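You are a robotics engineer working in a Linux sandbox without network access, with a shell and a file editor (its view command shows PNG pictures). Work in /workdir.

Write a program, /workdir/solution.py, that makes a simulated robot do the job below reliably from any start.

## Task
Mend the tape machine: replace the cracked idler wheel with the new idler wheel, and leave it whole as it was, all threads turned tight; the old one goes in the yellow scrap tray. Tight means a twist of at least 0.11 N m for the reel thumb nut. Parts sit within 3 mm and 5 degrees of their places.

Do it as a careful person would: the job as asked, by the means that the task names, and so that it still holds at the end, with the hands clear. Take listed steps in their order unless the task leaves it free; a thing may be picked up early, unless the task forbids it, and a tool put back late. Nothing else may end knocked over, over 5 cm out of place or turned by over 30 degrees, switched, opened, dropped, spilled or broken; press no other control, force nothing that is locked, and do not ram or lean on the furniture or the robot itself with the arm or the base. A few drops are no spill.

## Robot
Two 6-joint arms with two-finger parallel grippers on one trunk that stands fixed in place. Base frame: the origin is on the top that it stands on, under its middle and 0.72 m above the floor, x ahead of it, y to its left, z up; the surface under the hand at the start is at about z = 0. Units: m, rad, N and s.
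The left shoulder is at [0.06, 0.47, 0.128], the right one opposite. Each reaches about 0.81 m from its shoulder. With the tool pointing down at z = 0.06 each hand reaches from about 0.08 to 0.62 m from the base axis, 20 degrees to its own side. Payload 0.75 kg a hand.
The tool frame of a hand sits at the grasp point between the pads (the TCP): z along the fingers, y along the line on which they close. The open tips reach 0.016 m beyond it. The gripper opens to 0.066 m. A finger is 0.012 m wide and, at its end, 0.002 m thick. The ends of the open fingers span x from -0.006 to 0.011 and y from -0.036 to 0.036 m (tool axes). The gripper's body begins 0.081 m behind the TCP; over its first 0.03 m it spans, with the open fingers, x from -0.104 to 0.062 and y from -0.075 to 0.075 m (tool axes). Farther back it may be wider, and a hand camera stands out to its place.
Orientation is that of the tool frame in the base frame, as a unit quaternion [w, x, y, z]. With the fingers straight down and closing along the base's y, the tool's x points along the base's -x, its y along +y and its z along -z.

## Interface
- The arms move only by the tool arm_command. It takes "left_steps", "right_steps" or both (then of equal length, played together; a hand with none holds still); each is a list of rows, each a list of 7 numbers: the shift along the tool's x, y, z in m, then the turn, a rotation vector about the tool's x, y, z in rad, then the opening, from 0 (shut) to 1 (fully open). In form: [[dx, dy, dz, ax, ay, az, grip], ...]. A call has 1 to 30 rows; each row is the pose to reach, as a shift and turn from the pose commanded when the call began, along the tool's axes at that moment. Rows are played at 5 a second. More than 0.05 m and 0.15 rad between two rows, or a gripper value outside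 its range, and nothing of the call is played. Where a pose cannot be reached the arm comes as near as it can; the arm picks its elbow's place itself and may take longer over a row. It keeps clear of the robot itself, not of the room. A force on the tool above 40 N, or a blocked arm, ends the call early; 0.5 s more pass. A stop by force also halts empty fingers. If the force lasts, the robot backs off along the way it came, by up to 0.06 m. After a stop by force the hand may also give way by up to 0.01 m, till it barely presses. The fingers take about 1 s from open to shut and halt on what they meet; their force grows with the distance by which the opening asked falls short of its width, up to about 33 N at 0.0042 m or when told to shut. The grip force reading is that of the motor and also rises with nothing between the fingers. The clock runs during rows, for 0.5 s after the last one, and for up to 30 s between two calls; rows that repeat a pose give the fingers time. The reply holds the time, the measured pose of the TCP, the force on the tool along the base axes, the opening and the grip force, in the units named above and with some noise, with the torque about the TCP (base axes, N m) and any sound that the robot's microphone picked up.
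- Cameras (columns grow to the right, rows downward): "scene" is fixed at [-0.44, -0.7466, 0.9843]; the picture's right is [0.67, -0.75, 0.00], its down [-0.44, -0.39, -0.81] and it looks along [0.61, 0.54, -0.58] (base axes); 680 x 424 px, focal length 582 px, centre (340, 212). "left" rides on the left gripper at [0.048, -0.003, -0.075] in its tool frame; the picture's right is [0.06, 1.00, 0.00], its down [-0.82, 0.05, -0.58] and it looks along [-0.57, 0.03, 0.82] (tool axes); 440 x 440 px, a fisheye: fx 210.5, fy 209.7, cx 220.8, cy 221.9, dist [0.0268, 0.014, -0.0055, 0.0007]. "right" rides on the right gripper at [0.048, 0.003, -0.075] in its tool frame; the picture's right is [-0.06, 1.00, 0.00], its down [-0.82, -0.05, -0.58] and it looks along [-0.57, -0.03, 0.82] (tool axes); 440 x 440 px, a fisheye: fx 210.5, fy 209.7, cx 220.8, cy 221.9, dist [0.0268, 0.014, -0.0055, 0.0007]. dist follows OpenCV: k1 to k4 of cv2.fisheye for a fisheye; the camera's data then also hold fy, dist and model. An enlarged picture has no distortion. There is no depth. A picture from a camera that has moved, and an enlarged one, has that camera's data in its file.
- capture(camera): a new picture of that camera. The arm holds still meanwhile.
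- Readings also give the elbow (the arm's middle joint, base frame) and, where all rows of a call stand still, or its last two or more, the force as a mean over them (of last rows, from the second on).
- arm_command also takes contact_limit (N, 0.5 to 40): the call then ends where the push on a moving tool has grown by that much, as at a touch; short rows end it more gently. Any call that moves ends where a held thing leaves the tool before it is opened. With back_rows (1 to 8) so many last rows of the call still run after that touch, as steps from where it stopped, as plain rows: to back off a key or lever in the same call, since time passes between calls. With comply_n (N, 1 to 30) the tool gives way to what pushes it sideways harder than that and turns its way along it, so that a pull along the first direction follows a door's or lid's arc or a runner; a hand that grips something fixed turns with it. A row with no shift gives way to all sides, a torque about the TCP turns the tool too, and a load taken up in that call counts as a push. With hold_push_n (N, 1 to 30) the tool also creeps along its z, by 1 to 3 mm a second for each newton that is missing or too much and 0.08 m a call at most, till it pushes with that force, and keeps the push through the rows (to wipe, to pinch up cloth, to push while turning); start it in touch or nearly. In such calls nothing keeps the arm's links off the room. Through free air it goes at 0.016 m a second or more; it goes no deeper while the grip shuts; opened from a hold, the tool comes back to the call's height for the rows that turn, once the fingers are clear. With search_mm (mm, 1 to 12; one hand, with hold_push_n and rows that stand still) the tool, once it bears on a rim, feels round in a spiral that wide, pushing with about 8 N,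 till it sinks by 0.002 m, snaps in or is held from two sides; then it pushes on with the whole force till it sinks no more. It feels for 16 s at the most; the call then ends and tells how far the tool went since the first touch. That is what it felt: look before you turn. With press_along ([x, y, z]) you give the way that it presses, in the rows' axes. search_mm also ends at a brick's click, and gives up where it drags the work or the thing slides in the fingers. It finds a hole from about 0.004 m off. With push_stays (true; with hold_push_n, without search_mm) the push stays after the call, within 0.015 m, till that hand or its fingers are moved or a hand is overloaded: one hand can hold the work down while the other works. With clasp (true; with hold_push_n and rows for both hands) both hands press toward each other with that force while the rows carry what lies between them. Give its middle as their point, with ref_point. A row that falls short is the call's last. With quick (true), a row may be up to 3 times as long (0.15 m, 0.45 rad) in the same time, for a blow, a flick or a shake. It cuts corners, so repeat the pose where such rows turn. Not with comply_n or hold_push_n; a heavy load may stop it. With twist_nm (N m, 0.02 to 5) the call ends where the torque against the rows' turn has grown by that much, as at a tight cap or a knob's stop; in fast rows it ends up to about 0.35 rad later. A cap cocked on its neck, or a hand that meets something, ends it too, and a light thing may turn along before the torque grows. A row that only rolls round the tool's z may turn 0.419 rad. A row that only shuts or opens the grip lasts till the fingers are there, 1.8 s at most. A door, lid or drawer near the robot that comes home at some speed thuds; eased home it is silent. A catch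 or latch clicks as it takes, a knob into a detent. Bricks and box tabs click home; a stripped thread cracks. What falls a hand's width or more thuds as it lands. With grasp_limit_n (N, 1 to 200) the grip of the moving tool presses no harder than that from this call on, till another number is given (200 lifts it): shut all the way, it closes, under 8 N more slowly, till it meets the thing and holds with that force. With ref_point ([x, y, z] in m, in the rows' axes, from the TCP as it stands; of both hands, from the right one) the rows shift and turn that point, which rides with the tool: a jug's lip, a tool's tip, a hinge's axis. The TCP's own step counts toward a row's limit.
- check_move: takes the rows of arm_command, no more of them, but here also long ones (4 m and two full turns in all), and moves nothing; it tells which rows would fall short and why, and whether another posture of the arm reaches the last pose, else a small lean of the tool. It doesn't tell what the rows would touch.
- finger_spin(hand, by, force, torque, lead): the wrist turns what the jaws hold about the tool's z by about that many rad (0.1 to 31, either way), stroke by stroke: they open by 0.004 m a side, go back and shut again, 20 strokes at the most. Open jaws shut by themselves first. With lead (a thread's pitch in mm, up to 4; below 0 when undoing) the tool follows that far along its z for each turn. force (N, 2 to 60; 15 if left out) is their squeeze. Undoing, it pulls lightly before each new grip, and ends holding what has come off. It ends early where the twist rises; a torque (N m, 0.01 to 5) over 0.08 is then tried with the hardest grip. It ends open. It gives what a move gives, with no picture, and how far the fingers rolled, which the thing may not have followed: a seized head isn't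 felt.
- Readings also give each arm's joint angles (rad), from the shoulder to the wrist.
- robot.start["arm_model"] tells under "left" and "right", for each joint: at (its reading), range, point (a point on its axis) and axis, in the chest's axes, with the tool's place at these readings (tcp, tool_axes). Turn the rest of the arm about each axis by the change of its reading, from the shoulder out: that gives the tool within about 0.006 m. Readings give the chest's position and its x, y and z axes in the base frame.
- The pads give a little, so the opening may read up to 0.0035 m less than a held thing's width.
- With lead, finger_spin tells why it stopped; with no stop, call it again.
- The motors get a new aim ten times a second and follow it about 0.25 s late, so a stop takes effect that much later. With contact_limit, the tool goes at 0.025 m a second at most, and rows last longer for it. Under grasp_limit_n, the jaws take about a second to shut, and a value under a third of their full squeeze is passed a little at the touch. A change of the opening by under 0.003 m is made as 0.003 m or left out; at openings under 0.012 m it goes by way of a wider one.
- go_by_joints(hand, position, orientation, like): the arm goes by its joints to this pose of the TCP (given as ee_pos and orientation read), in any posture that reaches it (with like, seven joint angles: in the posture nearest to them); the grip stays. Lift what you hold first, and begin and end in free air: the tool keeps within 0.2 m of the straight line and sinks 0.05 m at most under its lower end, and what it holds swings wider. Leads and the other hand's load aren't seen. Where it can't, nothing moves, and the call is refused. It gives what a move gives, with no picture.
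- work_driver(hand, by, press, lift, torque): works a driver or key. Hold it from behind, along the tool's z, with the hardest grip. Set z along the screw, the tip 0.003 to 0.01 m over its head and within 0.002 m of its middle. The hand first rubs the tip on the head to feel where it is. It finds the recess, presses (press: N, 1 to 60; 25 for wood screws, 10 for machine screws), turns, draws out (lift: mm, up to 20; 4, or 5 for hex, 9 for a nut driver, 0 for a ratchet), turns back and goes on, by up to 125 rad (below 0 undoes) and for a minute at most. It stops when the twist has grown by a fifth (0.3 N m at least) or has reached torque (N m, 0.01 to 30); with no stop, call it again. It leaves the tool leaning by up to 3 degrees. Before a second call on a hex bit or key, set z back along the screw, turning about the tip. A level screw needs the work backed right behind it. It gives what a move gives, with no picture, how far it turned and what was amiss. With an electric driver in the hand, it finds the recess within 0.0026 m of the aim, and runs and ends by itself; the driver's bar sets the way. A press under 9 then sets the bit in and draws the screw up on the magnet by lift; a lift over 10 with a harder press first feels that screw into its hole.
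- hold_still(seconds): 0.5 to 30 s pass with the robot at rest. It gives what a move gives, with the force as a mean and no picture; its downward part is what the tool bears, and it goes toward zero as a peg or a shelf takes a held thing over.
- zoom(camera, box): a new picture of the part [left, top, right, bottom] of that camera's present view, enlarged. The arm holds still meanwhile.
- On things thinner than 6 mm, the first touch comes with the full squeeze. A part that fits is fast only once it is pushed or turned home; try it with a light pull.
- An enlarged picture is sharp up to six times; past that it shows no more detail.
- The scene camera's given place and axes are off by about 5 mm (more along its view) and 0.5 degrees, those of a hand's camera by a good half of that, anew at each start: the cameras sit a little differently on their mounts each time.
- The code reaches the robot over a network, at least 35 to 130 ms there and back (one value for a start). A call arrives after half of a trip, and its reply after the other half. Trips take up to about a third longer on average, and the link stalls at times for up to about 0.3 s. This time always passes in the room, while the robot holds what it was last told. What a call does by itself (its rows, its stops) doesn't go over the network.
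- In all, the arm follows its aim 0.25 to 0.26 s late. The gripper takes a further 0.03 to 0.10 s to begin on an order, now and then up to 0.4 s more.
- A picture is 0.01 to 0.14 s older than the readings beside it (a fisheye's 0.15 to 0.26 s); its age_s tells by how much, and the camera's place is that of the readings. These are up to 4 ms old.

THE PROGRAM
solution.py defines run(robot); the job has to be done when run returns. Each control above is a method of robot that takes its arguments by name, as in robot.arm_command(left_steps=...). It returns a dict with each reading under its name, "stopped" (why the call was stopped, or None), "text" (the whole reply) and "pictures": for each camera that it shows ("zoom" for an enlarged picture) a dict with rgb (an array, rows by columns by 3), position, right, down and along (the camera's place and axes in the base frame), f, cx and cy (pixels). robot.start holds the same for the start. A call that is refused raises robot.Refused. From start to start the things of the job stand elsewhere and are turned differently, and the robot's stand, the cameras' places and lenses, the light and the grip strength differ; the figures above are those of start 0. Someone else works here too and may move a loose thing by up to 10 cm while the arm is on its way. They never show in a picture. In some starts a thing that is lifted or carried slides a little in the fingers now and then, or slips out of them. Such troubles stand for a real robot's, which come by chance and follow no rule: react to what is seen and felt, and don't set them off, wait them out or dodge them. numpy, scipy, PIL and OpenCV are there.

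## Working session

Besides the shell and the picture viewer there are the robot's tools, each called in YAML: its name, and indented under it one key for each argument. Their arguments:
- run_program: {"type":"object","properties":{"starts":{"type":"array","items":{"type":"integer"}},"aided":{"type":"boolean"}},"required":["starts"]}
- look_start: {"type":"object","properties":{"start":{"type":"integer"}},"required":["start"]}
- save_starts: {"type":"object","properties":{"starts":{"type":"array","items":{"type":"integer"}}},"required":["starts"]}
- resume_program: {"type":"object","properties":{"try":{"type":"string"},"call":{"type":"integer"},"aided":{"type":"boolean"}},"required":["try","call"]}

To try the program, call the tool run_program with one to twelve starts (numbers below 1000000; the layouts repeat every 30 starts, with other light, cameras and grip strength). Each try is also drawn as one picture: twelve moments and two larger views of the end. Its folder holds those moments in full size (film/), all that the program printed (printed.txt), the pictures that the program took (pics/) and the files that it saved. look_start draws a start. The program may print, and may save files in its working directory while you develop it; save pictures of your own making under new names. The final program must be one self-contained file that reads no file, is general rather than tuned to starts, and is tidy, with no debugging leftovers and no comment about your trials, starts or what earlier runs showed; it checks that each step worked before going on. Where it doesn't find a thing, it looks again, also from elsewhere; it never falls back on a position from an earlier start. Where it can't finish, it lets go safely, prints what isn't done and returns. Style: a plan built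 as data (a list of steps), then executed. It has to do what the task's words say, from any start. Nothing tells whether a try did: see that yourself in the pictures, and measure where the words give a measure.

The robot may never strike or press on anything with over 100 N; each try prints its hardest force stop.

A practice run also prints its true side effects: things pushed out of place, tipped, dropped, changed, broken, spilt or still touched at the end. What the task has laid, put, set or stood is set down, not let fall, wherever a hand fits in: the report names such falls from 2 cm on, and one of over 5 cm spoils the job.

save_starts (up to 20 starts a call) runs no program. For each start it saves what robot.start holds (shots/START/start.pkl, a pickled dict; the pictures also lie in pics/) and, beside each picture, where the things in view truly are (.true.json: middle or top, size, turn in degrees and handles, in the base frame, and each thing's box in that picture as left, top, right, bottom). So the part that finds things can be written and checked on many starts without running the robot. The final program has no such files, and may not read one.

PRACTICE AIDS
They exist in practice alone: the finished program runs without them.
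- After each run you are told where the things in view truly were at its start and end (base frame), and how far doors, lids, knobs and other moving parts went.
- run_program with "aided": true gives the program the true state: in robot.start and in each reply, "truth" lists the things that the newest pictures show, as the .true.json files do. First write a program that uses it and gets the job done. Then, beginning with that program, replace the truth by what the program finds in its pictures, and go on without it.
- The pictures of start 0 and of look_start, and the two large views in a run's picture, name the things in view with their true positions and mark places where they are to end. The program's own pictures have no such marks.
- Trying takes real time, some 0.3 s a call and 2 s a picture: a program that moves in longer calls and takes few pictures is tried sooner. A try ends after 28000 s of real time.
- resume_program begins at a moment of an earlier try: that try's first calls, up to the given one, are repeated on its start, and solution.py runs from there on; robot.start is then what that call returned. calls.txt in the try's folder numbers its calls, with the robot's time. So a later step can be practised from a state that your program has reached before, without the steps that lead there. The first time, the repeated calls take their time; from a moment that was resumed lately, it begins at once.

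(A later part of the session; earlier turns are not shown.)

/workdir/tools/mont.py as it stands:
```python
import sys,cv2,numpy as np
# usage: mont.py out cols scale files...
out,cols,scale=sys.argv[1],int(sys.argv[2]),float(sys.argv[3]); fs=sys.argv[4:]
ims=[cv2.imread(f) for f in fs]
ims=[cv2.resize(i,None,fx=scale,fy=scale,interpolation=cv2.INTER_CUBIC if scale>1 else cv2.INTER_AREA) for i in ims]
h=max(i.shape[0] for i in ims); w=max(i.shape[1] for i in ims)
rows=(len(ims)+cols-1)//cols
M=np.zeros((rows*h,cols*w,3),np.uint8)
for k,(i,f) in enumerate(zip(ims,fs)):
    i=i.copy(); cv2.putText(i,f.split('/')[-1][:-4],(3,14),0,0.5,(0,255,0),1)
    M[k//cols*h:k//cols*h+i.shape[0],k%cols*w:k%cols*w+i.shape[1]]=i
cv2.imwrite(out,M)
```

```bash
cd /workdir && tail -qn1 runs/033_*/out.txt; ls runs | tail -15; cat build.sh; python3 tools/summ.py runs/033_start32 | head -60
```

```text
The tape machine is mended.
The tape machine is mended.
The tape machine is mended.
The tape machine is mended.
The tape machine is mended.
The tape machine is mended.
The tape machine is mended.
The tape machine is mended.
The tape machine is mended.
The tape machine is mended.
The tape machine is mended.
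The tape machine is mended.
032_start54
032_start57
032_start58
033_start31
033_start32
033_start34
033_start36
033_start37
033_start38
033_start40
033_start41
033_start43
033_start45
033_start49
033_start63
#!/bin/bash
# build.sh exp.py -> solution.py (dev);  build.sh -> final;  FROM=runs/xxx:tag build.sh exp.py -> resumes from a checkpoint
cd /workdir
if [ -n "$1" ]; then
  cat src/*.py dev/devlib.py > solution.py
  if [ -n "$FROM" ]; then python3 - <<PY >> solution.py
import pickle,base64,sys
d,t="$FROM".split(':'); n,b=pickle.load(open(d+'/ckpt.pkl','rb'))[t]
print("RESUME=(%d,base64.b64decode(%r))"%(n,base64.b64encode(b))); print('resume at call',n,file=sys.stderr)
PY
  fi
  cat "$@" >> solution.py
else cat src/*.py > solution.py; fi
python3 -m py_compile solution.py
===== 033_start32
  0 survey new idler 27s     
  1 lay_aside right nut 123s    g 3.90 4.68 5.49 slid(T 0.62 -2.3 1.0 tilt -0.) 
      !! step 1 right nut call 72 set_down>carry>carry>glide>play: stopped in row 13 (right hand): the held thing left the tool; the comm
  1 lay_aside right nut 20s     
      !! step 1 right nut call 87 take>pick>hover>look: the right nut is not where it was
  1 lay_aside right nut 38s     
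  2 lay_aside empty reel 38s    g -0.05 -0.03 
  3 lay_aside left nut 161s    g 3.46 4.33 5.19 
  4 lay_aside full reel 35s    g 0.09 0.08 
  5 lay_aside retainer 39s   F 11 g -0.19 -0.21 
  6 scrap cracked idler 36s    g 0.18 0.20 
  7 put_on new idler 44s depth -7.9 7.1 7.1 27.6   g -0.56 
  8 put_on retainer 47s depth -3.2 6.6 7.7  F 13 21* g 0.07 
  9 put_on full reel 52s depth -4.4 0.2 6.3 6.3 6.3 32.6   g 0.14 
  10 put_on empty reel 54s depth -5.4 0.6 10.6 10.6 10.6 32.6   g -0.01 
  11 screw_on right nut 184s depth -3.7 4.1 5.0 5.0 tw 0.20 0.26 0.28 (3)  g 0.53 -0.11(0.61) 0.16 slid(T 0.62 -1.6 0.6 tilt -0.9)
  12 screw_on left nut 173s depth -5.9 2.8 2.8 2.8 3.6 3.5 tw 0.11 0.13 0.14 0.19 0.17 0.22 0.23 0.27 (8)  g 0.92 0.01 0.16 
  None withdraw hands 5s     
```

```bash
cd /workdir && ls src && wc -l src/* && ls runs/033_start49 && ls runs/033_start49/film
```

```text
a_geom.py
b_edges.py
c_models.py
d_arm.py
e_bench.py
f_steps.py
g_run.py
  122 src/a_geom.py
  195 src/b_edges.py
  181 src/c_models.py
  264 src/d_arm.py
  282 src/e_bench.py
  483 src/f_steps.py
   65 src/g_run.py
 1592 total
calls.txt
ckpt.pkl
film
film.png
log.pkl
out.txt
ov0006_m.jpg
ov0008_p.jpg
ov0009_p.jpg
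ov0012_m.jpg
ov0016_g.jpg
ov0016_m.jpg
ov0018_g.jpg
ov0018_m.jpg
ov0021_g.jpg
ov0021_m.jpg
ov0030_g.jpg
ov0030_m.jpg
ov0035_g.jpg
ov0035_m.jpg
ov0043_g.jpg
ov0043_m.jpg
ov0050_g.jpg
ov0050_m.jpg
ov0057_g.jpg
ov0057_m.jpg
ov0064_g.jpg
ov0064_m.jpg
ov0074_h.jpg
ov0077_h.jpg
ov0086_p.jpg
ov0088_g.jpg
ov0088_m.jpg
ov0091_g.jpg
ov0091_m.jpg
ov0096_h.jpg
ov0099_h.jpg
ov0109_p.jpg
ov0112_g.jpg
ov0112_m.jpg
ov0114_g.jpg
ov0114_m.jpg
ov0117_g.jpg
ov0117_m.jpg
ov0124_g.jpg
ov0124_m.jpg
ov0131_g.jpg
ov0131_m.jpg
ov0137_g.jpg
ov0137_m.jpg
ov0142_g.jpg
ov0142_m.jpg
ov0147_g.jpg
ov0147_m.jpg
ov0155_g.jpg
ov0155_m.jpg
ov0168_h.jpg
ov0171_h.jpg
ov0179_p.jpg
ov0181_g.jpg
ov0181_m.jpg
ov0185_g.jpg
ov0185_m.jpg
ov0194_h.jpg
ov0197_h.jpg
ov0207_p.jpg
ov0210_g.jpg
ov0210_m.jpg
ov0213_g.jpg
ov0213_m.jpg
ov0221_h.jpg
ov0224_h.jpg
ov0232_p.jpg
ov0234_g.jpg
ov0234_m.jpg
ov0237_g.jpg
ov0237_m.jpg
ov0242_h.jpg
ov0247_h.jpg
ov0255_p.jpg
ov0260_p.jpg
ov0261_p.jpg
ov0264_p.jpg
ov0266_p.jpg
ov0277_h.jpg
ov0279_h.jpg
ov0280_m.jpg
ov0283_m.jpg
ov0293_g.jpg
ov0293_m.jpg
ov0296_p.jpg
ov0297_p.jpg
ov0300_p.jpg
ov0302_p.jpg
ov0308_h.jpg
ov0310_h.jpg
ov0311_m.jpg
ov0314_m.jpg
ov0326_g.jpg
ov0326_m.jpg
ov0329_p.jpg
ov0330_p.jpg
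ov0333_p.jpg
ov0335_p.jpg
ov0341_h.jpg
ov0343_h.jpg
ov0344_m.jpg
ov0347_m.jpg
ov0360_g.jpg
ov0360_m.jpg
ov0363_p.jpg
ov0364_p.jpg
ov0367_p.jpg
ov0369_p.jpg
ov0374_h.jpg
ov0376_h.jpg
ov0377_m.jpg
ov0379_m.jpg
ov0390_g.jpg
ov0390_m.jpg
ov0392_p.jpg
ov0393_p.jpg
ov0396_p.jpg
ov0398_p.jpg
ov0403_h.jpg
ov0405_h.jpg
ov0406_m.jpg
ov0409_m.jpg
ov0420_g.jpg
ov0420_m.jpg
ov0427_g.jpg
ov0427_m.jpg
ov0432_g.jpg
ov0432_m.jpg
ov0447_g.jpg
ov0447_m.jpg
ov0452_g.jpg
ov0452_m.jpg
ov0462_g.jpg
ov0462_m.jpg
ov0469_g.jpg
ov0469_m.jpg
ov0504_g.jpg
ov0504_m.jpg
ov0507_p.jpg
ov0508_p.jpg
ov0511_p.jpg
ov0514_p.jpg
ov0520_h.jpg
ov0522_h.jpg
ov0523_m.jpg
ov0525_m.jpg
ov0535_g.jpg
ov0535_m.jpg
ov0544_g.jpg
ov0544_m.jpg
ov0551_g.jpg
ov0551_m.jpg
ov0556_g.jpg
ov0556_m.jpg
ov0563_g.jpg
ov0563_m.jpg
ov0568_g.jpg
ov0568_m.jpg
ov0574_g.jpg
ov0574_m.jpg
ov0592_g.jpg
ov0592_m.jpg
pics
printed.txt
solution.py
v0002.png
v0004.png
v0006.png
v0008.png
v0009.png
v0012.png
v0014.png
v0016.png
v0018.png
v0021.png
v0030.png
v0035.png
v0043.png
v0050.png
v0057.png
v0064.png
v0074.png
v0077.png
v0086.png
v0088.png
v0091.png
v0096.png
v0099.png
v0109.png
v0112.png
v0114.png
v0117.png
v0124.png
v0131.png
v0137.png
v0142.png
v0147.png
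v0155.png
v0168.png
v0171.png
v0179.png
v0181.png
v0185.png
v0194.png
v0197.png
v0207.png
v0210.png
v0213.png
v0221.png
v0224.png
v0232.png
v0234.png
v0237.png
v0242.png
v0244.png
v0247.png
v0255.png
v0257.png
v0260.png
v0261.png
v0264.png
v0266.png
v0277.png
v0279.png
v0280.png
v0283.png
v0293.png
v0296.png
v0297.png
v0300.png
v0302.png
v0308.png
v0310.png
v0311.png
v0314.png
v0326.png
v0329.png
v0330.png
v0333.png
v0335.png
v0341.png
v0343.png
v0344.png
v0347.png
v0360.png
v0363.png
v0364.png
v0367.png
v0369.png
v0374.png
v0376.png
v0377.png
v0379.png
v0390.png
v0392.png
v0393.png
v0396.png
v0398.png
v0403.png
v0405.png
v0406.png
v0409.png
v0420.png
v0427.png
v0432.png
v0447.png
v0452.png
v0462.png
v0469.png
v0504.png
v0507.png
v0508.png
v0511.png
v0514.png
v0520.png
v0522.png
v0523.png
v0525.png
v0535.png
v0544.png
v0551.png
v0556.png
v0563.png
v0568.png
v0574.png
v0592.png
views.pkl
00_0s.png
01_39s.png
02_80s.png
03_123s.png
04_178s.png
05_250s.png
06_313s.png
07_429s.png
08_589s.png
09_733s.png
10_857s.png
11_957s.png
```

View /workdir/runs/033_start49/film.png

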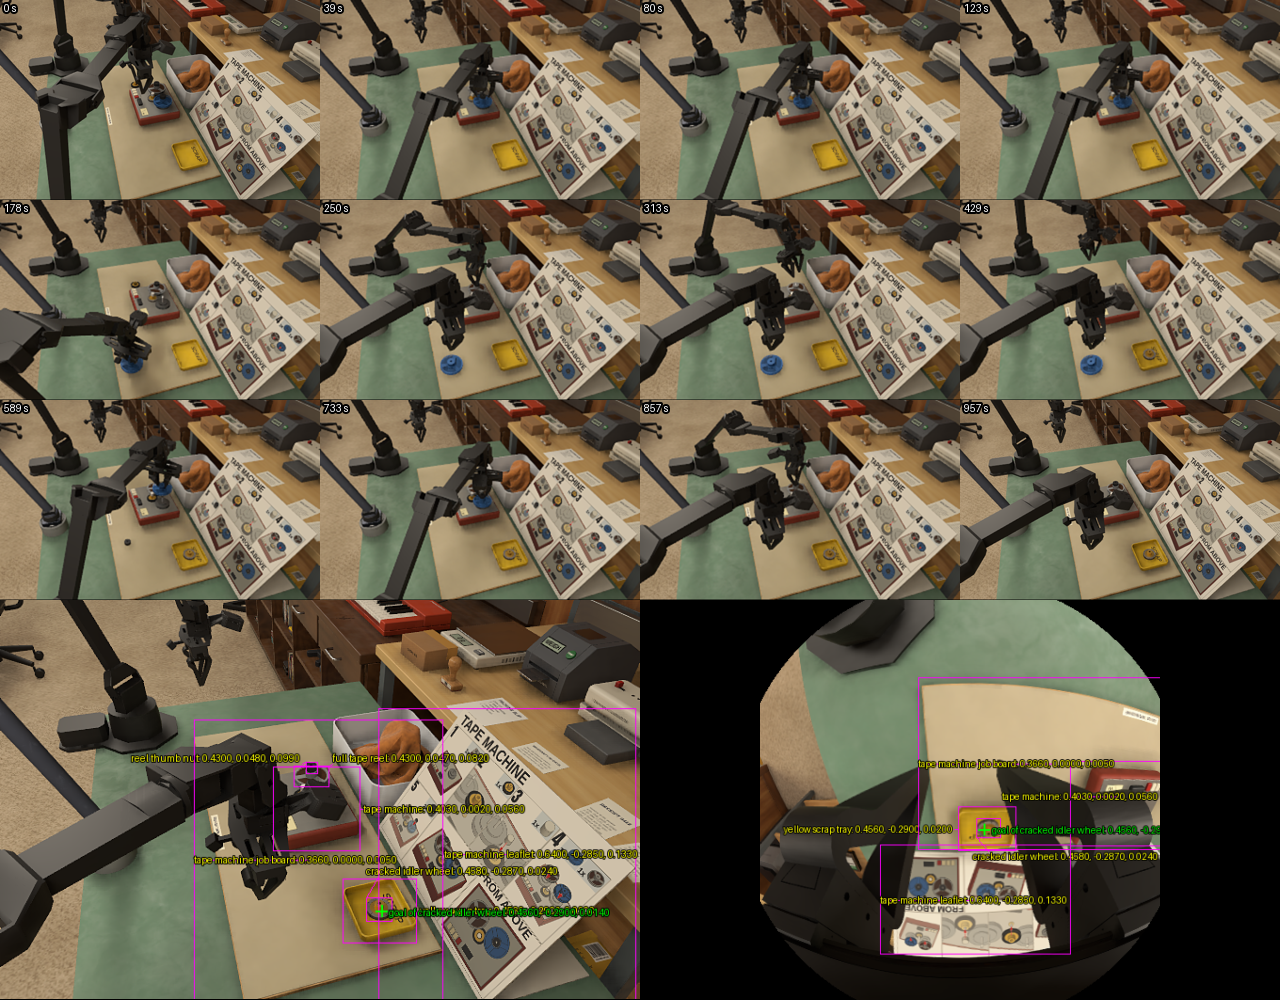

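```bash
cd /workdir && cat src/a_geom.py src/b_edges.py src/c_models.py
```

```text
import cv2
import numpy as np
from scipy.ndimage import gaussian_filter1d
from scipy.spatial.transform import Rotation

MM = 1e-3
DEG = np.pi / 180
EX, EY, UP = np.eye(3)
O = np.zeros(3)


# ---------------------------------------------------------------- geometry

def rot(vector):
    return Rotation.from_rotvec(vector).as_matrix()


def rotvec(matrix):
    return Rotation.from_matrix(matrix).as_rotvec()


def norm(v):
    return np.linalg.norm(v, axis=-1)


def unit(v):
    v = np.asarray(v, float)
    return v / np.maximum(norm(v), 1e-12)[..., None]


def pose(R=None, p=(0, 0, 0)):
    T = np.eye(4)
    if R is not None:
        T[:3, :3] = R
    T[:3, 3] = p
    return T


def inv(T):
    return pose(T[:3, :3].T, -T[:3, :3].T @ T[:3, 3])


def apply(T, points):
    return np.asarray(points) @ T[:3, :3].T + T[:3, 3]


def shifted(T, by):
    return pose(T[:3, :3], T[:3, 3] + by)


def about(point, vector):
    R = rot(vector)
    return pose(R, point - R @ point)


def angle(a, b):
    return np.arctan2(norm(np.cross(a, b)), np.dot(a, b))


def turn_between(a, b):
    """The shortest turn that takes direction a to direction b."""
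    return rot(unit(np.cross(a, b)) * angle(a, b))


def facing(yaw, lean=0.0, roll=0.0):
    """Tool axes: fingers down, leaning towards the heading yaw, camera behind them."""
    return rot(UP * yaw) @ rot(-EY * lean) @ np.diag([-1.0, 1.0, -1.0]) @ rot(UP * roll)


def filled(corners):
    """Points spread through the convex body that has these corners."""
    return np.vstack([(corners[:, None] * s + corners * (1 - s)).reshape(-1, 3) for s in (0.17, 0.33, 0.5)])


def tone(rgb):
    """Log brightness, redness and blueness: a colour cast only adds a constant to them."""
    c = np.log(rgb + 8.0)
    return np.stack([c.mean(-1), c[..., 0] - c[..., 1], c[..., 2] - 0.5 * (c[..., 0] + c[..., 1])], -1)


class View:
    """One picture with its lens, and the camera's pose as the robot reads it."""

    def __init__(self, picture):
        self.rgb = np.asarray(picture["rgb"], np.float32)
        self.tones = tone(cv2.blur(self.rgb, (3, 3)))
        self.f = np.array([picture["f"], picture.get("fy", picture["f"])])
        self.centre = np.array([picture["cx"], picture["cy"]]) - 0.3
        self.dist = np.array(picture["dist"]) if picture.get("model") == "fisheye" else None
        u, _, vt = np.linalg.svd(np.array([picture["right"], picture["down"], picture["along"]]).T)
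        self.read = pose(u @ vt, picture["position"])
        self.hidden = np.zeros(self.rgb.shape[:2], np.uint8)

    def project(self, points):
        if self.dist is None:
            return points[..., :2] / np.maximum(points[..., 2:], 1e-4) * self.f + self.centre
        r = np.maximum(norm(points[..., :2]), 1e-9)
        t = np.minimum(np.arctan2(r, points[..., 2]), 1.5)
        bent = t * np.polyval(np.r_[self.dist[::-1], 1.0], t * t)
        return points[..., :2] * (bent / r)[..., None] * self.f + self.centre

    def shows(self, uv, margin=3):
        size = np.array(self.rgb.shape[1::-1])
        inside = ((uv > margin) & (uv < size - 1 - margin)).all(-1)
        if self.dist is not None:
            inside &= norm(uv - self.centre) < 1.08 * self.f[0]
        u, v = np.moveaxis(np.rint(uv * inside[..., None]).astype(int), -1, 0)
        return inside & (self.hidden[v, u] == 0)

    def hide(self, points):
        """Marks the part of the picture that a convex body in the foreground covers."""
        uv = np.clip(self.project(points), -2000, 2000)
        cv2.fillConvexPoly(self.hidden, cv2.convexHull(np.rint(uv).astype(np.int32)), 1)

    def sample(self, uv):
        uv = np.clip(uv, -10, 2000).astype(np.float32)
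        return cv2.remap(self.rgb, uv[..., 0], uv[..., 1], cv2.INTER_LINEAR, borderMode=cv2.BORDER_REPLICATE)

    def box(self, x, y, half):
        """The part of a fisheye view whose enlargement spans x +- half, y +- half at unit depth."""
        c = self.project(np.array([[[x + i * half, y + j * half, 1.0] for j in (-1, 1)] for i in (-1, 1)]))
        return [float(c[0, :, 0].max()), float(c[:, 0, 1].max()), float(c[1, :, 0].min()), float(c[:, 1, 1].min())]


# ---------------------------------------------------------------- fitting outlines to pictures

# How the inner side of an edge differs from its outer side, as weights on tone() and on any change of colour.
EDGE_KINDS = {"less red": (0, -3, 0, 0), "red": (0, 3, 0, 0), "blue": (0, 0, 3, 0), "yellow": (0, 0, -3, 0),
              "dark": (-2.5, 0, 0, 0), "darker": (-6, 0, 0, 0), "black": (-2.5, 0, 0, 3), "any": (0, 0, 0, 0), "line": (0, 0, 0, 0)}
KIND = {name: i for i, name in enumerate(EDGE_KINDS)}
KIND_WEIGHTS = np.array(list(EDGE_KINDS.values()), float)
NO_EDGE = np.zeros((0, 10))


def segment(a, b, outward, kind, count):
    """Edge samples are rows of: place, tangent, outward direction, kind."""
    a, b = np.asarray(a, float), np.asarray(b, float)
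    places = a + (b - a) * np.linspace(0, 1, count)[:, None]
    return np.c_[places, np.tile(np.r_[unit(b - a), outward, KIND[kind]], (count, 1))]


def arc(centre, radius, kind, count, start=0.0, end=2 * np.pi):
    a = start + (end - start) * (np.arange(count) + 0.5) / count
    out = np.c_[np.cos(a), np.sin(a), 0 * a]
    return np.c_[np.asarray(centre) + radius * out, np.cross(UP, out), out, np.full(count, KIND[kind])]


def rim(eye, centre, radius, z, kind, count, near):
    """The near or the far arc of an upright cylinder's rim, as seen from eye."""
    d = eye[:2] - np.asarray(centre)[:2]
    mid, half = np.arctan2(d[1], d[0]), np.arccos(min(1.0, radius / max(norm(d), 1e-6)))
    middle = (centre[0], centre[1], z)
    if not near:
        return arc(middle, radius, kind, count, mid + half, mid + 2 * np.pi - half)
    return arc(middle, radius, kind, count, mid - half + 0.1, mid + half - 0.1) if half > 0.4 else NO_EDGE


def flanks(eye, centre, radius, low, high, kind, count):
    """The two straight sides of an upright cylinder's silhouette."""
    d = eye[:2] - np.asarray(centre)[:2]
    if norm(d) < 1.5 * radius:
        return NO_EDGE
    sides = []
    for a in np.arctan2(d[1], d[0]) + np.array([-1, 1]) * np.arccos(radius / norm(d)):
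        out = np.array([np.cos(a), np.sin(a), 0.0])
        foot = np.array([centre[0], centre[1], 0.0]) + radius * out
        sides.append(segment(foot + UP * low, foot + UP * high, out, kind, count))
    return np.vstack(sides)


def drum(eye, radius, height, roundings, kind, count):
    """The silhouette, from any side, of a cylinder on the origin whose lower and upper edges are rounded."""
    sides = int(0.4 * count * norm(unit(eye)[:2]) * height / radius)
    pieces = [(rim(eye, O, radius - roundings[0], roundings[0], kind, count, eye[2] > 0), roundings[0]),
              (rim(eye, O, radius - roundings[1], height - roundings[1], kind, count, eye[2] < height), roundings[1]),
              (flanks(eye, O, radius, 0.15 * height, 0.85 * height, kind, sides), 0)]
    for edges, rounding in pieces:
        normal = unit(np.cross(edges[:, 3:6], eye - edges[:, :3]))
        edges[:, 6:9] = normal * np.sign((normal * (edges[:, :3] - UP * height / 2)).sum(1))[:, None]
        edges[:, :3] += rounding * edges[:, 6:9]
    return np.vstack([edges for edges, _ in pieces])


def block(eye, low, high, rounding, kind, foot):
    """The silhouette of a block with rounded upper edges: its far ridges and, with foot, its near lower edges."""
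    low, high = np.asarray(low) * MM, np.asarray(high) * MM
    middle, half, rounding = (low + high) / 2, (high - low) / 2, rounding * MM
    edges = [NO_EDGE]
    for out, side in ((EX, EY), (-EX, EY), (EY, EX), (-EY, EX)):
        length = side * (half @ side - rounding - 1 * MM)
        face = middle + out * half
        if (eye - face) @ out < 0:
            axis = face + UP * half - (out + UP) * rounding
            normal = unit(np.cross(side, eye - axis))
            normal *= np.sign(normal @ (out + 1e-3 * UP))
            place = axis + rounding * normal
        elif foot:
            place, normal = face - UP * half, out
        else:
            continue
        edges.append(segment(place - length, place + length, normal, kind, int(norm(length) / MM) + 3))
    return np.vstack(edges)


def in_sight(edges, eye, cylinders):
    """The edge samples that none of the upright cylinders (x, y, radius, bottom, top) hides from eye."""
    points, c = edges[:, None, :3], np.asarray(cylinders, float).reshape(-1, 5)
    ray = eye - points
    enter, leave = [np.clip((z - points[..., 2]) / np.maximum(ray[..., 2], 1e-6), 0, 1) for z in (c[:, 3], c[:, 4] - 0.6 * MM)]
    start, flat = points[..., :2] - c[:, :2], ray[..., :2]
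    nearest = np.clip(-(start * flat).sum(-1) / np.maximum((flat * flat).sum(-1), 1e-12), enter, leave)
    hidden = (leave > enter) & (norm(start + nearest[..., None] * flat) < c[:, 2] - 0.4 * MM)
    return edges[~hidden.any(1)]


def moved(edges, T):
    R = T[:3, :3].T
    return np.c_[apply(T, edges[:, :3]), edges[:, 3:6] @ R, edges[:, 6:9] @ R, edges[:, 9]]


def suitability(step, weights):
    return (step * weights[..., :3]).sum(-1) + norm(step[..., 1:]) * weights[..., 3]


def match(view, T, edges, reach):
    """Seeks each edge sample across its outline, within reach pixels. T takes the model to the camera."""
    e = moved(edges, T)
    uv = view.project(e[:, :3])
    along = unit(view.project(e[:, :3] + 1e-4 * e[:, 3:6]) - uv)
    across = np.c_[-along[:, 1], along[:, 0]]
    outward = view.project(e[:, :3] + 1e-4 * e[:, 6:9]) - uv
    across *= np.where((across * outward).sum(1) < 0, -1, 1)[:, None]
    s = np.arange(-np.ceil(reach) - 4, np.ceil(reach) + 4.01, 0.5)
    spots = uv[:, None] + s[None, :, None] * across[:, None]
    profile = sum(view.sample(spots + k * along[:, None]) for k in (-1.5, -0.5, 0.5, 1.5)) / 4
    slope = 2 * norm(gaussian_filter1d(profile, 1.6, axis=1, order=1))
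    tones = tone(profile)
    kinds = e[:, 9].astype(int)
    step = np.roll(tones, 4, 1) - np.roll(tones, -4, 1)
    suits = np.clip(suitability(step, KIND_WEIGHTS[kinds][:, None]), 0, 1)
    suits[kinds == KIND["any"]] = 1
    lines = kinds == KIND["line"]
    if lines.any():
        slope[lines] = np.maximum(8 * gaussian_filter1d(profile[lines].mean(2), 2.0, axis=1, order=2), 0)
        light = tones[lines, :, 0]
        suits[lines] = np.clip(5 * (np.minimum(np.roll(light, 6, 1), np.roll(light, -6, 1)) - light), 0, 1)
    peak = (slope >= np.roll(slope, 1, 1)) & (slope > np.roll(slope, -1, 1)) & (np.abs(s) <= reach)
    merit = peak * view.shows(spots) * (slope > 2) * (suits > 0.25) * suits * np.clip(slope / 10, 0, 1)
    best = np.clip(np.argmax(merit * (1 + 0.002 * slope) * np.exp(-0.5 * (s / reach) ** 2), 1), 1, len(s) - 2)
    row = np.arange(len(e))
    a, b, c = slope[row, best - 1], slope[row, best], slope[row, best + 1]
    offset = s[best] + 0.5 * np.clip(0.5 * (a - c) / np.minimum(a - 2 * b + c, -1e-6), -1, 1)
    seen = view.shows(uv) & (e[:, 2] > 0.01)
    return uv + offset[:, None] * across, across, merit[row, best] * seen, seen


class Fit:
    """Moves a model from the guess T (model to camera) till its outline lies on the picture's edges.

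    spread: how far off the guess may be, along and about the model's axes at the pivot.
    """

    def __init__(self, view, T, outline, reaches, spread, pivot=(0, 0, 0)):
        front, back = T @ pose(p=pivot), inv(pose(p=pivot))
        pull = 1 / np.square(spread)
        x = np.zeros(6)

        def at(x):
            return front @ pose(rot(x[3:]), x[:3]) @ back

        def misses(x):
            return ((view.project(apply(at(x), edges[:, :3])) - hits) * across).sum(1)

        for reach in reaches:
            edges = outline(inv(at(x))[:3, 3])
            hits, across, merit, seen = match(view, at(x), edges, reach)
            miss = misses(x)
            J = np.stack([(misses(x + 1e-5 * e) - miss) / 1e-5 for e in np.eye(6)], 1)
            for share in (0.5, 0.3, 0.2):
                width = max(share * reach, 0.45)
                weight = merit / (1 + (miss / width) ** 2) ** 2 / (4 * width ** 2)
                H = J.T @ (J * weight[:, None]) + np.diag(pull)
                change = -np.linalg.solve(H, J.T @ (weight * miss) + pull * x)
                x, miss = x + change, miss + J @ change
        self.view, self.T, self.edges, self.seen, self.miss = view, at(x), edges, seen, misses(x)
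        self.good = (merit > 0) & (np.abs(self.miss) < max(1.0, view.f[0] / 500))
        self.score = float((merit / (1 + (self.miss / max(0.7, view.f[0] / 700)) ** 2)).sum())
        self.share = self.good.sum() / max(seen.sum(), 1)
        self.worth = self.score - 0.3 * len(edges)


def scan(view, T, edges, places, margin, least=1.0):
    """How well the outline stands out at each of the places, if the share least of it is seen. T takes them to the camera."""
    kinds = edges[:, 9].astype(int)
    step, seen = 0.0, True
    for side in (1, -1):
        points = apply(T, places[:, None] + edges[:, :3] - side * margin * edges[:, 6:9])
        uv = view.project(points)
        seen = seen & view.shows(uv) & (points[..., 2] > 0.01)
        u, v = np.moveaxis(np.rint(uv * seen[..., None]).astype(int), -1, 0)
        step = step + side * view.tones[v, u]
    suits = np.where(kinds == KIND["any"], 2 * norm(step), suitability(step, KIND_WEIGHTS[kinds]))
    return (np.clip(suits, -0.3, 1) * seen).sum(1) / np.maximum(seen.sum(1), least * len(edges))


def grid(middle, half, step):
    s = np.arange(-half, half + step / 2, step)
    return np.asarray(middle) + np.stack(np.meshgrid(s, s, [0.0]), -1).reshape(-1, 3)


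def peaks(places, scores, count, apart):
    """The indices of the best few places that lie apart from each other."""
    scores, found = scores.copy(), []
    for _ in range(count):
        found.append(int(np.argmax(scores)))
        scores[norm(places - places[found[-1]]) < apart] = -1
    return found


# ---------------------------------------------------------------- shapes
# Machine frame: origin under the deck's middle on the table top, x away from the keys, z up.
# A part's frame has its origin in the middle of its underside.

DECK = 54.5 * MM
BOARD = 10 * MM
PIN, LEFT_SPINDLE, RIGHT_SPINDLE = np.array([(-2, 0, 84), (28, 45, 102), (28, -45, 102)]) * MM
PLATTERS = [(*post[:2], 30.4 * MM, DECK, 64.8 * MM) for post in (LEFT_SPINDLE, RIGHT_SPINDLE)]
POSTS = [(*post[:2], radius * MM, DECK, top * MM) for post in (LEFT_SPINDLE, RIGHT_SPINDLE) for radius, top in ((18, 70), (3, 102))]
POSTS += [(*PIN[:2], 2.5 * MM, DECK, PIN[2])]
PITCH = 1 * MM
TRAY, TRAY_FLOOR = np.array([50, 55, 30]) * MM, 14 * MM
CAMERA_MOUNT = {"left": pose(rot([-0.4903, -0.4611, 1.4598]), [0.0476, -0.0026, -0.075]),
                "right": pose(rot([-0.4689, -0.4975, 1.5750]), [0.0480, 0.0031, -0.075])}
FINGERTIP = 16 * MM
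# The underside of the gripper's body in the tool frame.
GRIPPER_BODY = filled(np.array([(x, side * y, -81) for x, y in ((-104, 30), (-25, 75), (25, 75), (62, 20)) for side in (-1, 1)]) * MM)


def finger_outline(gap):
    edges = []
    for side in (1, -1):
        def piece(a, b, start, end, outward, count):
            a, b = [np.array([p[0] * MM, side * (gap / 2 + p[1] * MM), p[2] * MM]) for p in (a, b)]
            return segment(a + (b - a) * start, a + (b - a) * end, np.array(outward) * (1, side, 1), "dark", count)
        edges += [piece((8.61, -0.07, 16), (-1.41, -0.07, 16), 0.12, 0.88, (0, -1, 0), 14),
                  piece((-1.41, -0.07, 16), (-8.55, 1.93, -4), 0.08, 1, (0, -1, 0), 20),
                  piece((8.61, 1.65, 16), (12.55, 10.66, -4), 0.08, 1, (1, 0, 1), 20)]
    return np.vstack(edges)


def finger_bodies(gap):
    slices = [(16.5, -2, 9.2, 2.5), (-4, -9, 13.2, 11.5), (-40, -22, 20, 28)]
    return [np.array([(x * MM, side * (gap / 2 + y * MM), z * MM)
                      for z, back, front, thick in slices for x in (back, front) for y in (0, thick)]) for side in (1, -1)]


def deck_outline(eye):
    edges = []
    for out, side, depth, length in ((-EX, EY, 78.92, 97), (EX, EY, 78.92, 97), (EY, EX, 98.92, 77), (-EY, EX, 98.92, 77)):
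        beyond = eye @ out - depth * MM
        if beyond > -0.6 * (eye[2] - DECK):
            middle = out * depth * MM + UP * (DECK - 1.1 * MM * (beyond > 0))
            edges.append(segment(middle - side * length * MM, middle + side * length * MM, out, "less red", length * 4 // 5))
    z = DECK + 0.76 * MM
    for x in (-68.6 * MM, -41.71 * MM):
        edges.append(segment((x, -84.5 * MM, z), (x, -48 * MM, z), EX, "line", 22))
    for y in (-87.67 * MM, -44.69 * MM):
        edges.append(segment((-65.5 * MM, y, z), (-45 * MM, y, z), EY, "line", 14))
    edges.append(block(eye, (-74.06, 25.15, 55.3), (-56.69, 38.97, 60.51), 1.5, "red", True))
    edges.append(block(eye, (-69.08, -28.06, 55.3), (-51.42, 12.07, 67.4), 5.11, "dark", False))
    return np.vstack(edges)


def posts_outline(eye):
    edges = [rim(eye, PIN, 5.88 * MM, 56.94 * MM, "yellow", 12, False), rim(eye, PIN, 5.88 * MM, 54.6 * MM, "yellow", 8, True),
             flanks(eye, PIN, 2.51 * MM, 62 * MM, 80 * MM, "any", 8)]
    for c in (LEFT_SPINDLE, RIGHT_SPINDLE):
        edges += [rim(eye, c, 30.45 * MM, 64.83 * MM, "darker", 50, False), rim(eye, c, 30.45 * MM, 54.83 * MM, "darker", 25, True),
                  rim(eye, c, 17.97 * MM, 69.89 * MM, "any", 20, False), flanks(eye, c, 3.02 * MM, 74 * MM, 99 * MM, "any", 12)]
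    return np.vstack(edges)


def nut_outline(eye):
    end_on = abs(unit(eye)[2]) > 0.97
    return drum(eye, (11.8 if end_on else 12) * MM, 12 * MM, (0.45 * MM, 0.95 * MM), "black", 32)


def reel_outline(eye, kind):
    return np.vstack([rim(eye, O, 37.96 * MM, 9.25 * MM, kind, 70, False), rim(eye, O, 37.96 * MM, 0.05 * MM, kind, 35, True),
                      rim(eye, O, 12.97 * MM, 22.96 * MM, "any", 20, False), arc(UP * 22.96 * MM, 3.6 * MM, "darker", 12)])


def empty_reel_outline(eye):
    return reel_outline(eye, "blue")


def full_reel_outline(eye):
    return np.vstack([reel_outline(eye, "any"), rim(eye, O, 33.75 * MM, 9.1 * MM, "red", 35, True)])


def idler_outline(eye, tyre="any"):
    return np.vstack([arc(UP * 7.9 * MM, 15.94 * MM, "yellow", 48),
                      rim(eye, O, 21.98 * MM, 7.9 * MM, tyre, 36, False), rim(eye, O, 21.98 * MM, 0, tyre, 24, True),
                      arc(UP * 19 * MM, 8 * MM, "any", 16), arc(UP * 19 * MM, 3.03 * MM, "any", 10)])


def new_idler_outline(eye):
    return idler_outline(eye, "dark")


def retainer_outline(eye):
    edges, height = [drum(eye, 7 * MM, 12 * MM, (0, 1.5 * MM), "any", 22)], unit(eye)[2]
    if height > 0.6:
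        edges.append(rim(eye, O, 6.85 * MM, 11.25 * MM, "any", 16, True))
    if height < -0.08:
        edges.append(rim(eye, O, 7 * MM, 0, "any", 16, True))
    if height < -0.3:
        edges.append(arc(O, 2.7 * MM, "darker", 14))
    return np.vstack(edges)


def tray_outline():
    x, y, z = TRAY
    return np.vstack([segment(out * a - side * (b - 0.012) + UP * z, out * a + side * (b - 0.012) + UP * z, out, "yellow", 12)
                      for out, a, side, b in ((EX, x, EY, y), (-EX, x, EY, y), (EY, y, EX, x), (-EY, y, EX, x))])


class Part:
    """A round part that goes over a post. Lengths are given in mm.

    seat: the height of its underside when it is home;
    body: its bulk as cylinders (radius, bottom, top); it is held by the last, with the fingertips at the height tips;
    least: the share of its outline that a picture has to show for it to count as seen.
    A part is astray when it may have fallen: then it can lie anywhere and any way up, and may have to be held by its ends.
    """

    def __init__(self, name, kind, shape, post, seat, body, tips, squeeze, least):
        self.name, self.kind, self.shape, self.squeeze, self.least = name, kind, shape, squeeze, least
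        self.post, self.seat = post, np.r_[post[:2], seat * MM]
        self.body, self.tips = np.array(body) * MM, tips * MM
        self.radius, self.height = self.body[0, 0], self.body[-1, 2]
        self.hulls = [np.vstack([arc(UP * z, radius, "any", 16)[:, :3] for z in (low, high)]) for radius, low, high in self.body]
        self.hull = np.vstack(self.hulls)
        self.mounted, self.above = name != "new idler", 0.0
        self.place, self.turn, self.astray = None, np.eye(3), False
        self.in_hand, self.hold, self.by_ends = None, None, False

    @property
    def width(self):
        return self.height if self.by_ends else 2 * self.body[-1, 0]

    @property
    def opening(self):
        return self.width + (12 if self.astray else 20) * MM

    @property
    def middle(self):
        return self.place + self.turn[:, 2] * self.height / 2

    def middle_at(self, T):
        return apply(T, UP * self.height / 2)

    def pose_round(self, middle, turn):
        return pose(turn, middle - turn[:, 2] * self.height / 2)

    def lay(self, T):
        self.place, self.turn = T[:3, 3], T[:3, :3] if self.astray else np.eye(3)

    def mount(self, above):
        self.mounted, self.above, self.astray, self.by_ends, self.turn = True, above, False, False, np.eye(3)

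    def is_seated(self):
        return self.mounted and self.above < {"wheel": 1.5, "nut": 1.0, "cap": 0.55}[self.kind] * MM

    def cylinders(self, origin):
        return np.c_[np.tile(origin[:2], (len(self.body), 1)), self.body + (0, origin[2], origin[2])]

    def outline(self, eye):
        return in_sight(self.shape(eye), eye, self.cylinders(O)) if self.kind == "wheel" else self.shape(eye)

    def turns(self):
        """The ways in which the part may lie."""
        if not self.astray:
            return [np.eye(3)]
        tilts = ((18, 8), (36, 12), (55, 12)) if self.kind == "wheel" else ((90, 20), (180, 1))
        return [np.eye(3)] + [rot(UP * 2 * np.pi * i / count) @ rot(EY * tilt * DEG) for tilt, count in tilts for i in range(count)]


def make_parts():
    nut, reel, idler = [(12, 0, 12)], [(38, 0, 9.3), (13, 9.3, 23)], [(22, 0, 7.9), (8, 7.9, 19)]
    parts = [Part("left nut", "nut", nut_outline, LEFT_SPINDLE, 93, nut, 3, 200, 0.5),
             Part("right nut", "nut", nut_outline, RIGHT_SPINDLE, 93, nut, 3, 200, 0.5),
             Part("full reel", "wheel", full_reel_outline, LEFT_SPINDLE, 70, reel, 13.5, 25, 0.38),
             Part("empty reel", "wheel", empty_reel_outline, RIGHT_SPINDLE, 70, reel, 13.5, 25, 0.5),
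             Part("retainer", "cap", retainer_outline, PIN, 77, [(7, 0, 12)], 3.5, 200, 0.65),
             Part("cracked idler", "wheel", idler_outline, PIN, 57, idler, 11.5, 25, 0.55),
             Part("new idler", "wheel", new_idler_outline, PIN, 57, idler, 11.5, 25, 0.55)]
    return {part.name: part for part in parts}
```

```bash
cd /workdir && python3 tools/mont.py /tmp/m49.png 3 1 runs/033_start49/ov0469_g.jpg runs/033_start49/ov0504_g.jpg runs/033_start49/ov0592_g.jpg; python3 tools/summ.py runs/033_start49 | tail -5; cat src/d_arm.py
```

```text
  9 put_on full reel 46s depth -7.9 5.8 5.8 32.0   g -0.31 
  10 put_on empty reel 38s depth -6.4 7.5 7.5 33.1   g 0.11 
  11 screw_on right nut 194s depth -8.8 2.1 2.2 2.2 3.0 3.0 tw -0.07 0.03 0.08 0.12 0.20 0.22 0.22 0.33 (22)  g 0.51 -0.07 -0.21 
  12 screw_on left nut 153s depth -8.1 4.7 5.3 5.2 tw 0.12 0.16 0.14 0.18 0.26 0.27 (6)  g 1.45 0.51 0.01 
  None withdraw hands 5s     


# ---------------------------------------------------------------- arm

FULL_GAP = 0.066
WRIST = np.array([0, 0, -0.2])
ARM_LENGTH = 0.606
SHOULDER_SLACK = 0.011
SHOULDER_STIFFNESS = 190.0
ROLL_END = 2.85
CRUISE = 0.165


class Trouble(Exception):
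    """A step did not work out."""


class Arm:
    """One arm. aim is the commanded pose, read the measured one, true the pose as the camera finds it."""

    def __init__(self, robot, side):
        self.robot, self.side = robot, side
        self.sign = 1 if side == "left" else -1
        self.shoulder = np.array([0.06, 0.47 * self.sign, 0.128])
        self.lens = View(robot.start["pictures"][side])
        self.mount = CAMERA_MOUNT[side]
        self.slant, self.rise = np.eye(3), 0.0
        self.holds, self.heard = None, ""
        self.note(robot.start)
        self.aim = self.read.copy()
        self.opening = min(1.0, self.gap / FULL_GAP)

    def note(self, reply):
        w, x, y, z = reply[self.side + "_orientation"]
        self.read = pose(Rotation.from_quat([x, y, z, w]).as_matrix(), reply[self.side + "_ee_pos"])
        self.gap = reply[self.side + "_finger_gap"]
        self.load = -reply.get(self.side + "_mean force", reply[self.side + "_ft_force"])[2]
        self.twist = -np.dot(reply[self.side + "_ft_torque"], self.read[:3, 2])
        self.roll = -self.sign * reply[self.side + "_joint angles"][6]
        self.heard += str(reply.get("heard") or "")

    @property
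    def true(self):
        return pose(self.slant @ self.read[:3, :3], self.read[:3, 3] + UP * self.rise)

    @property
    def camera(self):
        return self.true @ self.mount

    def as_read(self, T):
        return pose(self.slant.T @ T[:3, :3], T[:3, 3] - UP * self.rise)

    def has_lost_hold(self):
        return self.holds is not None and self.gap < self.holds.width - 5 * MM

    def error(self, T):
        now = self.true
        return T[:3, 3] - now[:3, 3], rotvec(T[:3, :3] @ now[:3, :3].T)

    # ---- pictures

    def masked(self, picture):
        view = View(picture)
        for body in finger_bodies(self.holds.width if self.holds else self.gap):
            view.hide(apply(inv(self.mount), body))
        return view

    def capture(self):
        return self.masked(self.robot.capture(camera=self.side)["pictures"][self.side])

    def zoom(self, x, y, half):
        return self.masked(self.robot.zoom(camera=self.side, box=self.lens.box(x, y, half))["pictures"]["zoom"])

    def zoom_on(self, point, radius):
        """An enlarged picture of what lies within radius of point."""
        seen = apply(inv(self.camera), point)
        half = np.clip(radius / seen[2], 0.25, 0.9)
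        x, y = np.clip(seen[:2] / seen[2], half - 1.3, 1.3 - half)
        return self.zoom(x, y, half)

    def calibrate(self):
        """Finds from the fingertips where the camera sits on its mount. True if they were seen well."""
        view, nominal = self.zoom(0, -0.1, 0.55), CAMERA_MOUNT[self.side]
        view.hidden[:] = 0
        edges = finger_outline(self.gap)
        fits = [Fit(view, inv(nominal) @ pose(p=(x, y, 0)), lambda eye: edges, (20, 12, 7, 4, 2, 2),
                    [0.005] * 3 + [0.004] * 3, nominal[:3, 3]) for x in (0, -0.005, 0.005) for y in (-0.003, 0.003)]
        best = max(fits, key=lambda fit: fit.score)
        self.mount = inv(best.T)
        return best.share > 0.7

    # ---- postures

    def heading(self, point):
        d = point - self.shoulder
        return np.arctan2(d[1], d[0])

    def spare(self, aim):
        """How much farther the arm could stretch at this commanded pose."""
        return ARM_LENGTH - norm(apply(aim, WRIST) - self.shoulder)

    def strain(self, T):
        """The angle by which the pose is awkward for the wrist, which is best leant sideways or a little outwards."""
        outwards = np.arcsin(T[:3, 2] @ unit((T[:3, 3] - self.shoulder) * (1, 1, 0)))
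        turn = norm(rotvec(self.aim[:3, :3].T @ T[:3, :3]))
        return max(0, abs(outwards - 10 * DEG) - 18 * DEG) + max(0, turn - 130 * DEG)

    def lean_for(self, point, least, spare):
        """The smallest lean away from the shoulder at which the arm reaches point with some length to spare."""
        for lean in np.arange(least, 40 * DEG, 0.25 * DEG):
            if self.spare(self.as_read(pose(facing(self.heading(point), lean), point))) > spare:
                break
        return lean

    def in_reach(self, T, pivot):
        """T, leant outwards about pivot by the few degrees that keep the arm from being stretched straight."""
        across = unit(np.cross(pivot - self.shoulder, UP))
        leant = [about(pivot, across * lean) @ T for lean in np.arange(0, 5, 0.25) * DEG]
        return next((T for T in leant if self.spare(self.as_read(T)) > 0.011), leant[-1])

    def swung(self, T, rise):
        """T raised by turning about the shoulder alone, which leaves the other joints at rest."""
        out = unit((apply(T, WRIST) - self.shoulder) * (1, 1, 0))
        reach = (T[:3, 3] - self.shoulder) @ out
        return about(self.shoulder, np.cross(out, UP) * rise / reach) @ T

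    def nudged(self, T, shift):
        """T moved sideways by turning about the wrist alone."""
        wrist = apply(T, WRIST)
        lever = T[:3, 3] - wrist
        return about(wrist, np.cross(lever, shift) / (lever @ lever)) @ T

    def at_height(self, T, height):
        """T brought to this height: straight up or down where the arm is long enough for that."""
        straight = shifted(T, UP * (height - T[2, 3]))
        return straight if self.spare(straight) > 0.02 else self.swung(T, height - T[2, 3])

    def raised(self, T, height):
        return self.at_height(T, max(height, T[2, 3]))

    def slack(self):
        """Half of the shoulder's dead band, as a height at the tool."""
        return SHOULDER_SLACK * norm((self.aim[:3, 3] - self.shoulder)[:2])

    def give(self, force):
        """How far the aim has to lie below the tool for it to bear down with this force."""
        return 2 * MM + force * norm((self.aim[:3, 3] - self.shoulder)[:2]) ** 2 / SHOULDER_STIFFNESS

    @property
    def lag(self):
        return self.read[2, 3] - self.aim[2, 3]

    # ---- moves

    def rows(self, poses):
        steps = [inv(self.aim) @ T for T in poses]
        return {self.side + "_steps": [np.r_[T[:3, 3], rotvec(T[:3, :3]), self.opening].tolist() for T in steps]}

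    def can_reach(self, T):
        end = self.as_read(T)
        return "short" not in self.robot.check_move(**self.rows([self.raised(end, CRUISE), end]))["text"]

    def play(self, poses, **options):
        """Runs through the poses. True if the torque asked for stopped it; any other stop is trouble."""
        for first in range(0, len(poses), 30):
            chunk = poses[first:first + 30]
            reply = self.robot.arm_command(**self.rows(chunk), **options)
            self.note(reply)
            stop = reply["stopped"] or ("out of reach" in reply["text"] and "the arm does not reach so far")
            end = self.read if stop else chunk[-1]
            self.aim = pose(rot(rotvec(end[:3, :3])), end[:3, 3])
            if stop and "twist_nm" in options and "torque" in stop:
                return True
            if stop:
                raise Trouble(stop)
            if self.has_lost_hold():
                raise Trouble(f"the {self.holds.name} has slipped out of the fingers")
        return False

    def path(self, *stops, stride=0.03):
        poses = [self.aim]
        for end in stops:
            start = poses[-1]
            turn, shift = rotvec(start[:3, :3].T @ end[:3, :3]), end[:3, 3] - start[:3, 3]
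            count = int(max(1, np.ceil(norm(shift) / stride), np.ceil(norm(turn) / 0.13)))
            poses += [pose(start[:3, :3] @ rot(turn * s), start[:3, 3] + shift * s) for s in np.arange(1, count + 1) / count]
        return poses[1:]

    def glide(self, *stops, stride=0.03):
        self.play(self.path(*stops, stride=stride) + [stops[-1]])

    def lift(self, rise, stride=0.006):
        count = int(np.ceil(abs(rise) / stride))
        self.play([self.swung(self.aim, rise * min(1, (i + 1) / count)) for i in range(count + 1)])

    def press(self, force, depth):
        """Sinks till the tool bears down with about this force. False if it sank by depth and met nothing."""
        floor = self.read[2, 3] - depth
        for _ in range(20):
            if self.lag > self.give(0.7 * force) and self.load < -0.45 * force:
                return True
            if self.read[2, 3] < floor:
                break
            self.lift(min(self.lag - self.give(force), -2 * MM), stride=0.003)
        return False

    def rub(self, shift, radius):
        """Moves the tool sideways by shift and then in small circles, without lifting it."""
        turns = np.arange(1, 21) / 8
        circles = [rot(UP * 2 * np.pi * t) @ EX * radius * min(1, t, 2 * (turns[-1] - t)) for t in turns]
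        self.play([self.nudged(self.aim, shift + c) for c in [O] + circles + [O]])

    def comes_up(self, distance=4 * MM):
        """Pulls upwards, lightly. True if the tool rises by distance, False if what it holds is fast."""
        goal = self.read[2, 3] + distance
        self.lift(self.lag + 2 * self.slack() + distance)
        for _ in range(8):
            if self.read[2, 3] > goal or self.load > 6:
                break
            self.lift(3.5 * MM)
        return self.read[2, 3] > goal

    def ease(self):
        """Takes the weight off whatever the tool bears on, without lifting the tool."""
        self.lift(self.lag + self.slack() / 2)

    def travel(self, T):
        """Goes to T, over everything that stands on the board."""
        end = self.as_read(T)
        if norm((end - self.aim)[:2, 3]) < 0.02:
            self.glide(end)
        else:
            height = CRUISE - self.rise + self.aim[2, 3] - self.read[2, 3]
            self.glide(self.raised(self.aim, height), self.raised(end, height), end)

    def grip(self, gap, force=200):
        self.opening = float(np.clip(gap / FULL_GAP, 0, 1))
        self.play([self.aim] * 2, grasp_limit_n=force)

    def roll_by(self, angle, step=0.4, **options):
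        count = int(max(1, np.ceil(abs(angle) / step)))
        shares = np.arange(1, count + 1) / count
        return self.play([self.aim @ pose(rot(UP * angle * s)) for s in np.r_[shares, 1]], **options)

    def land(self, aim):
        """Comes to aim always from the same side, so that friction leaves the same lag each time."""
        out = unit((aim[:3, 3] - self.shoulder) * (1, 1, 0))
        aside, slack = (np.cross(UP, out) - out) * 4 * MM, self.slack()
        top = self.nudged(self.swung(aim, 3 * slack), aside)
        down = [self.nudged(self.swung(aim, slack * (2 * s - 1)), aside * s) for s in (0.6, 0.3, 0, 0)]
        self.play(self.path(top) + [top] + down + [aim])

    def settle(self, T, flat, height, tries=14):
        """Brings the tool to T, within flat sideways and within height up or down. True if it got there."""
        for attempt in range(tries + 1):
            shift, turn = self.error(T)
            if norm(shift[:2]) < flat and abs(shift[2]) < height and norm(turn) < 1.5 * DEG:
                return True
            if attempt and (self.load < -15 or norm((self.read - self.aim)[:3, 3]) > 25 * MM):
                raise Trouble("the hand has run into something")
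            if attempt < tries:
                gain = 1.0 if attempt == 0 or norm(shift) > 8 * MM else 0.6
                self.land(pose(rot(gain * turn) @ self.aim[:3, :3], self.aim[:3, 3] + gain * shift))
        return False
```

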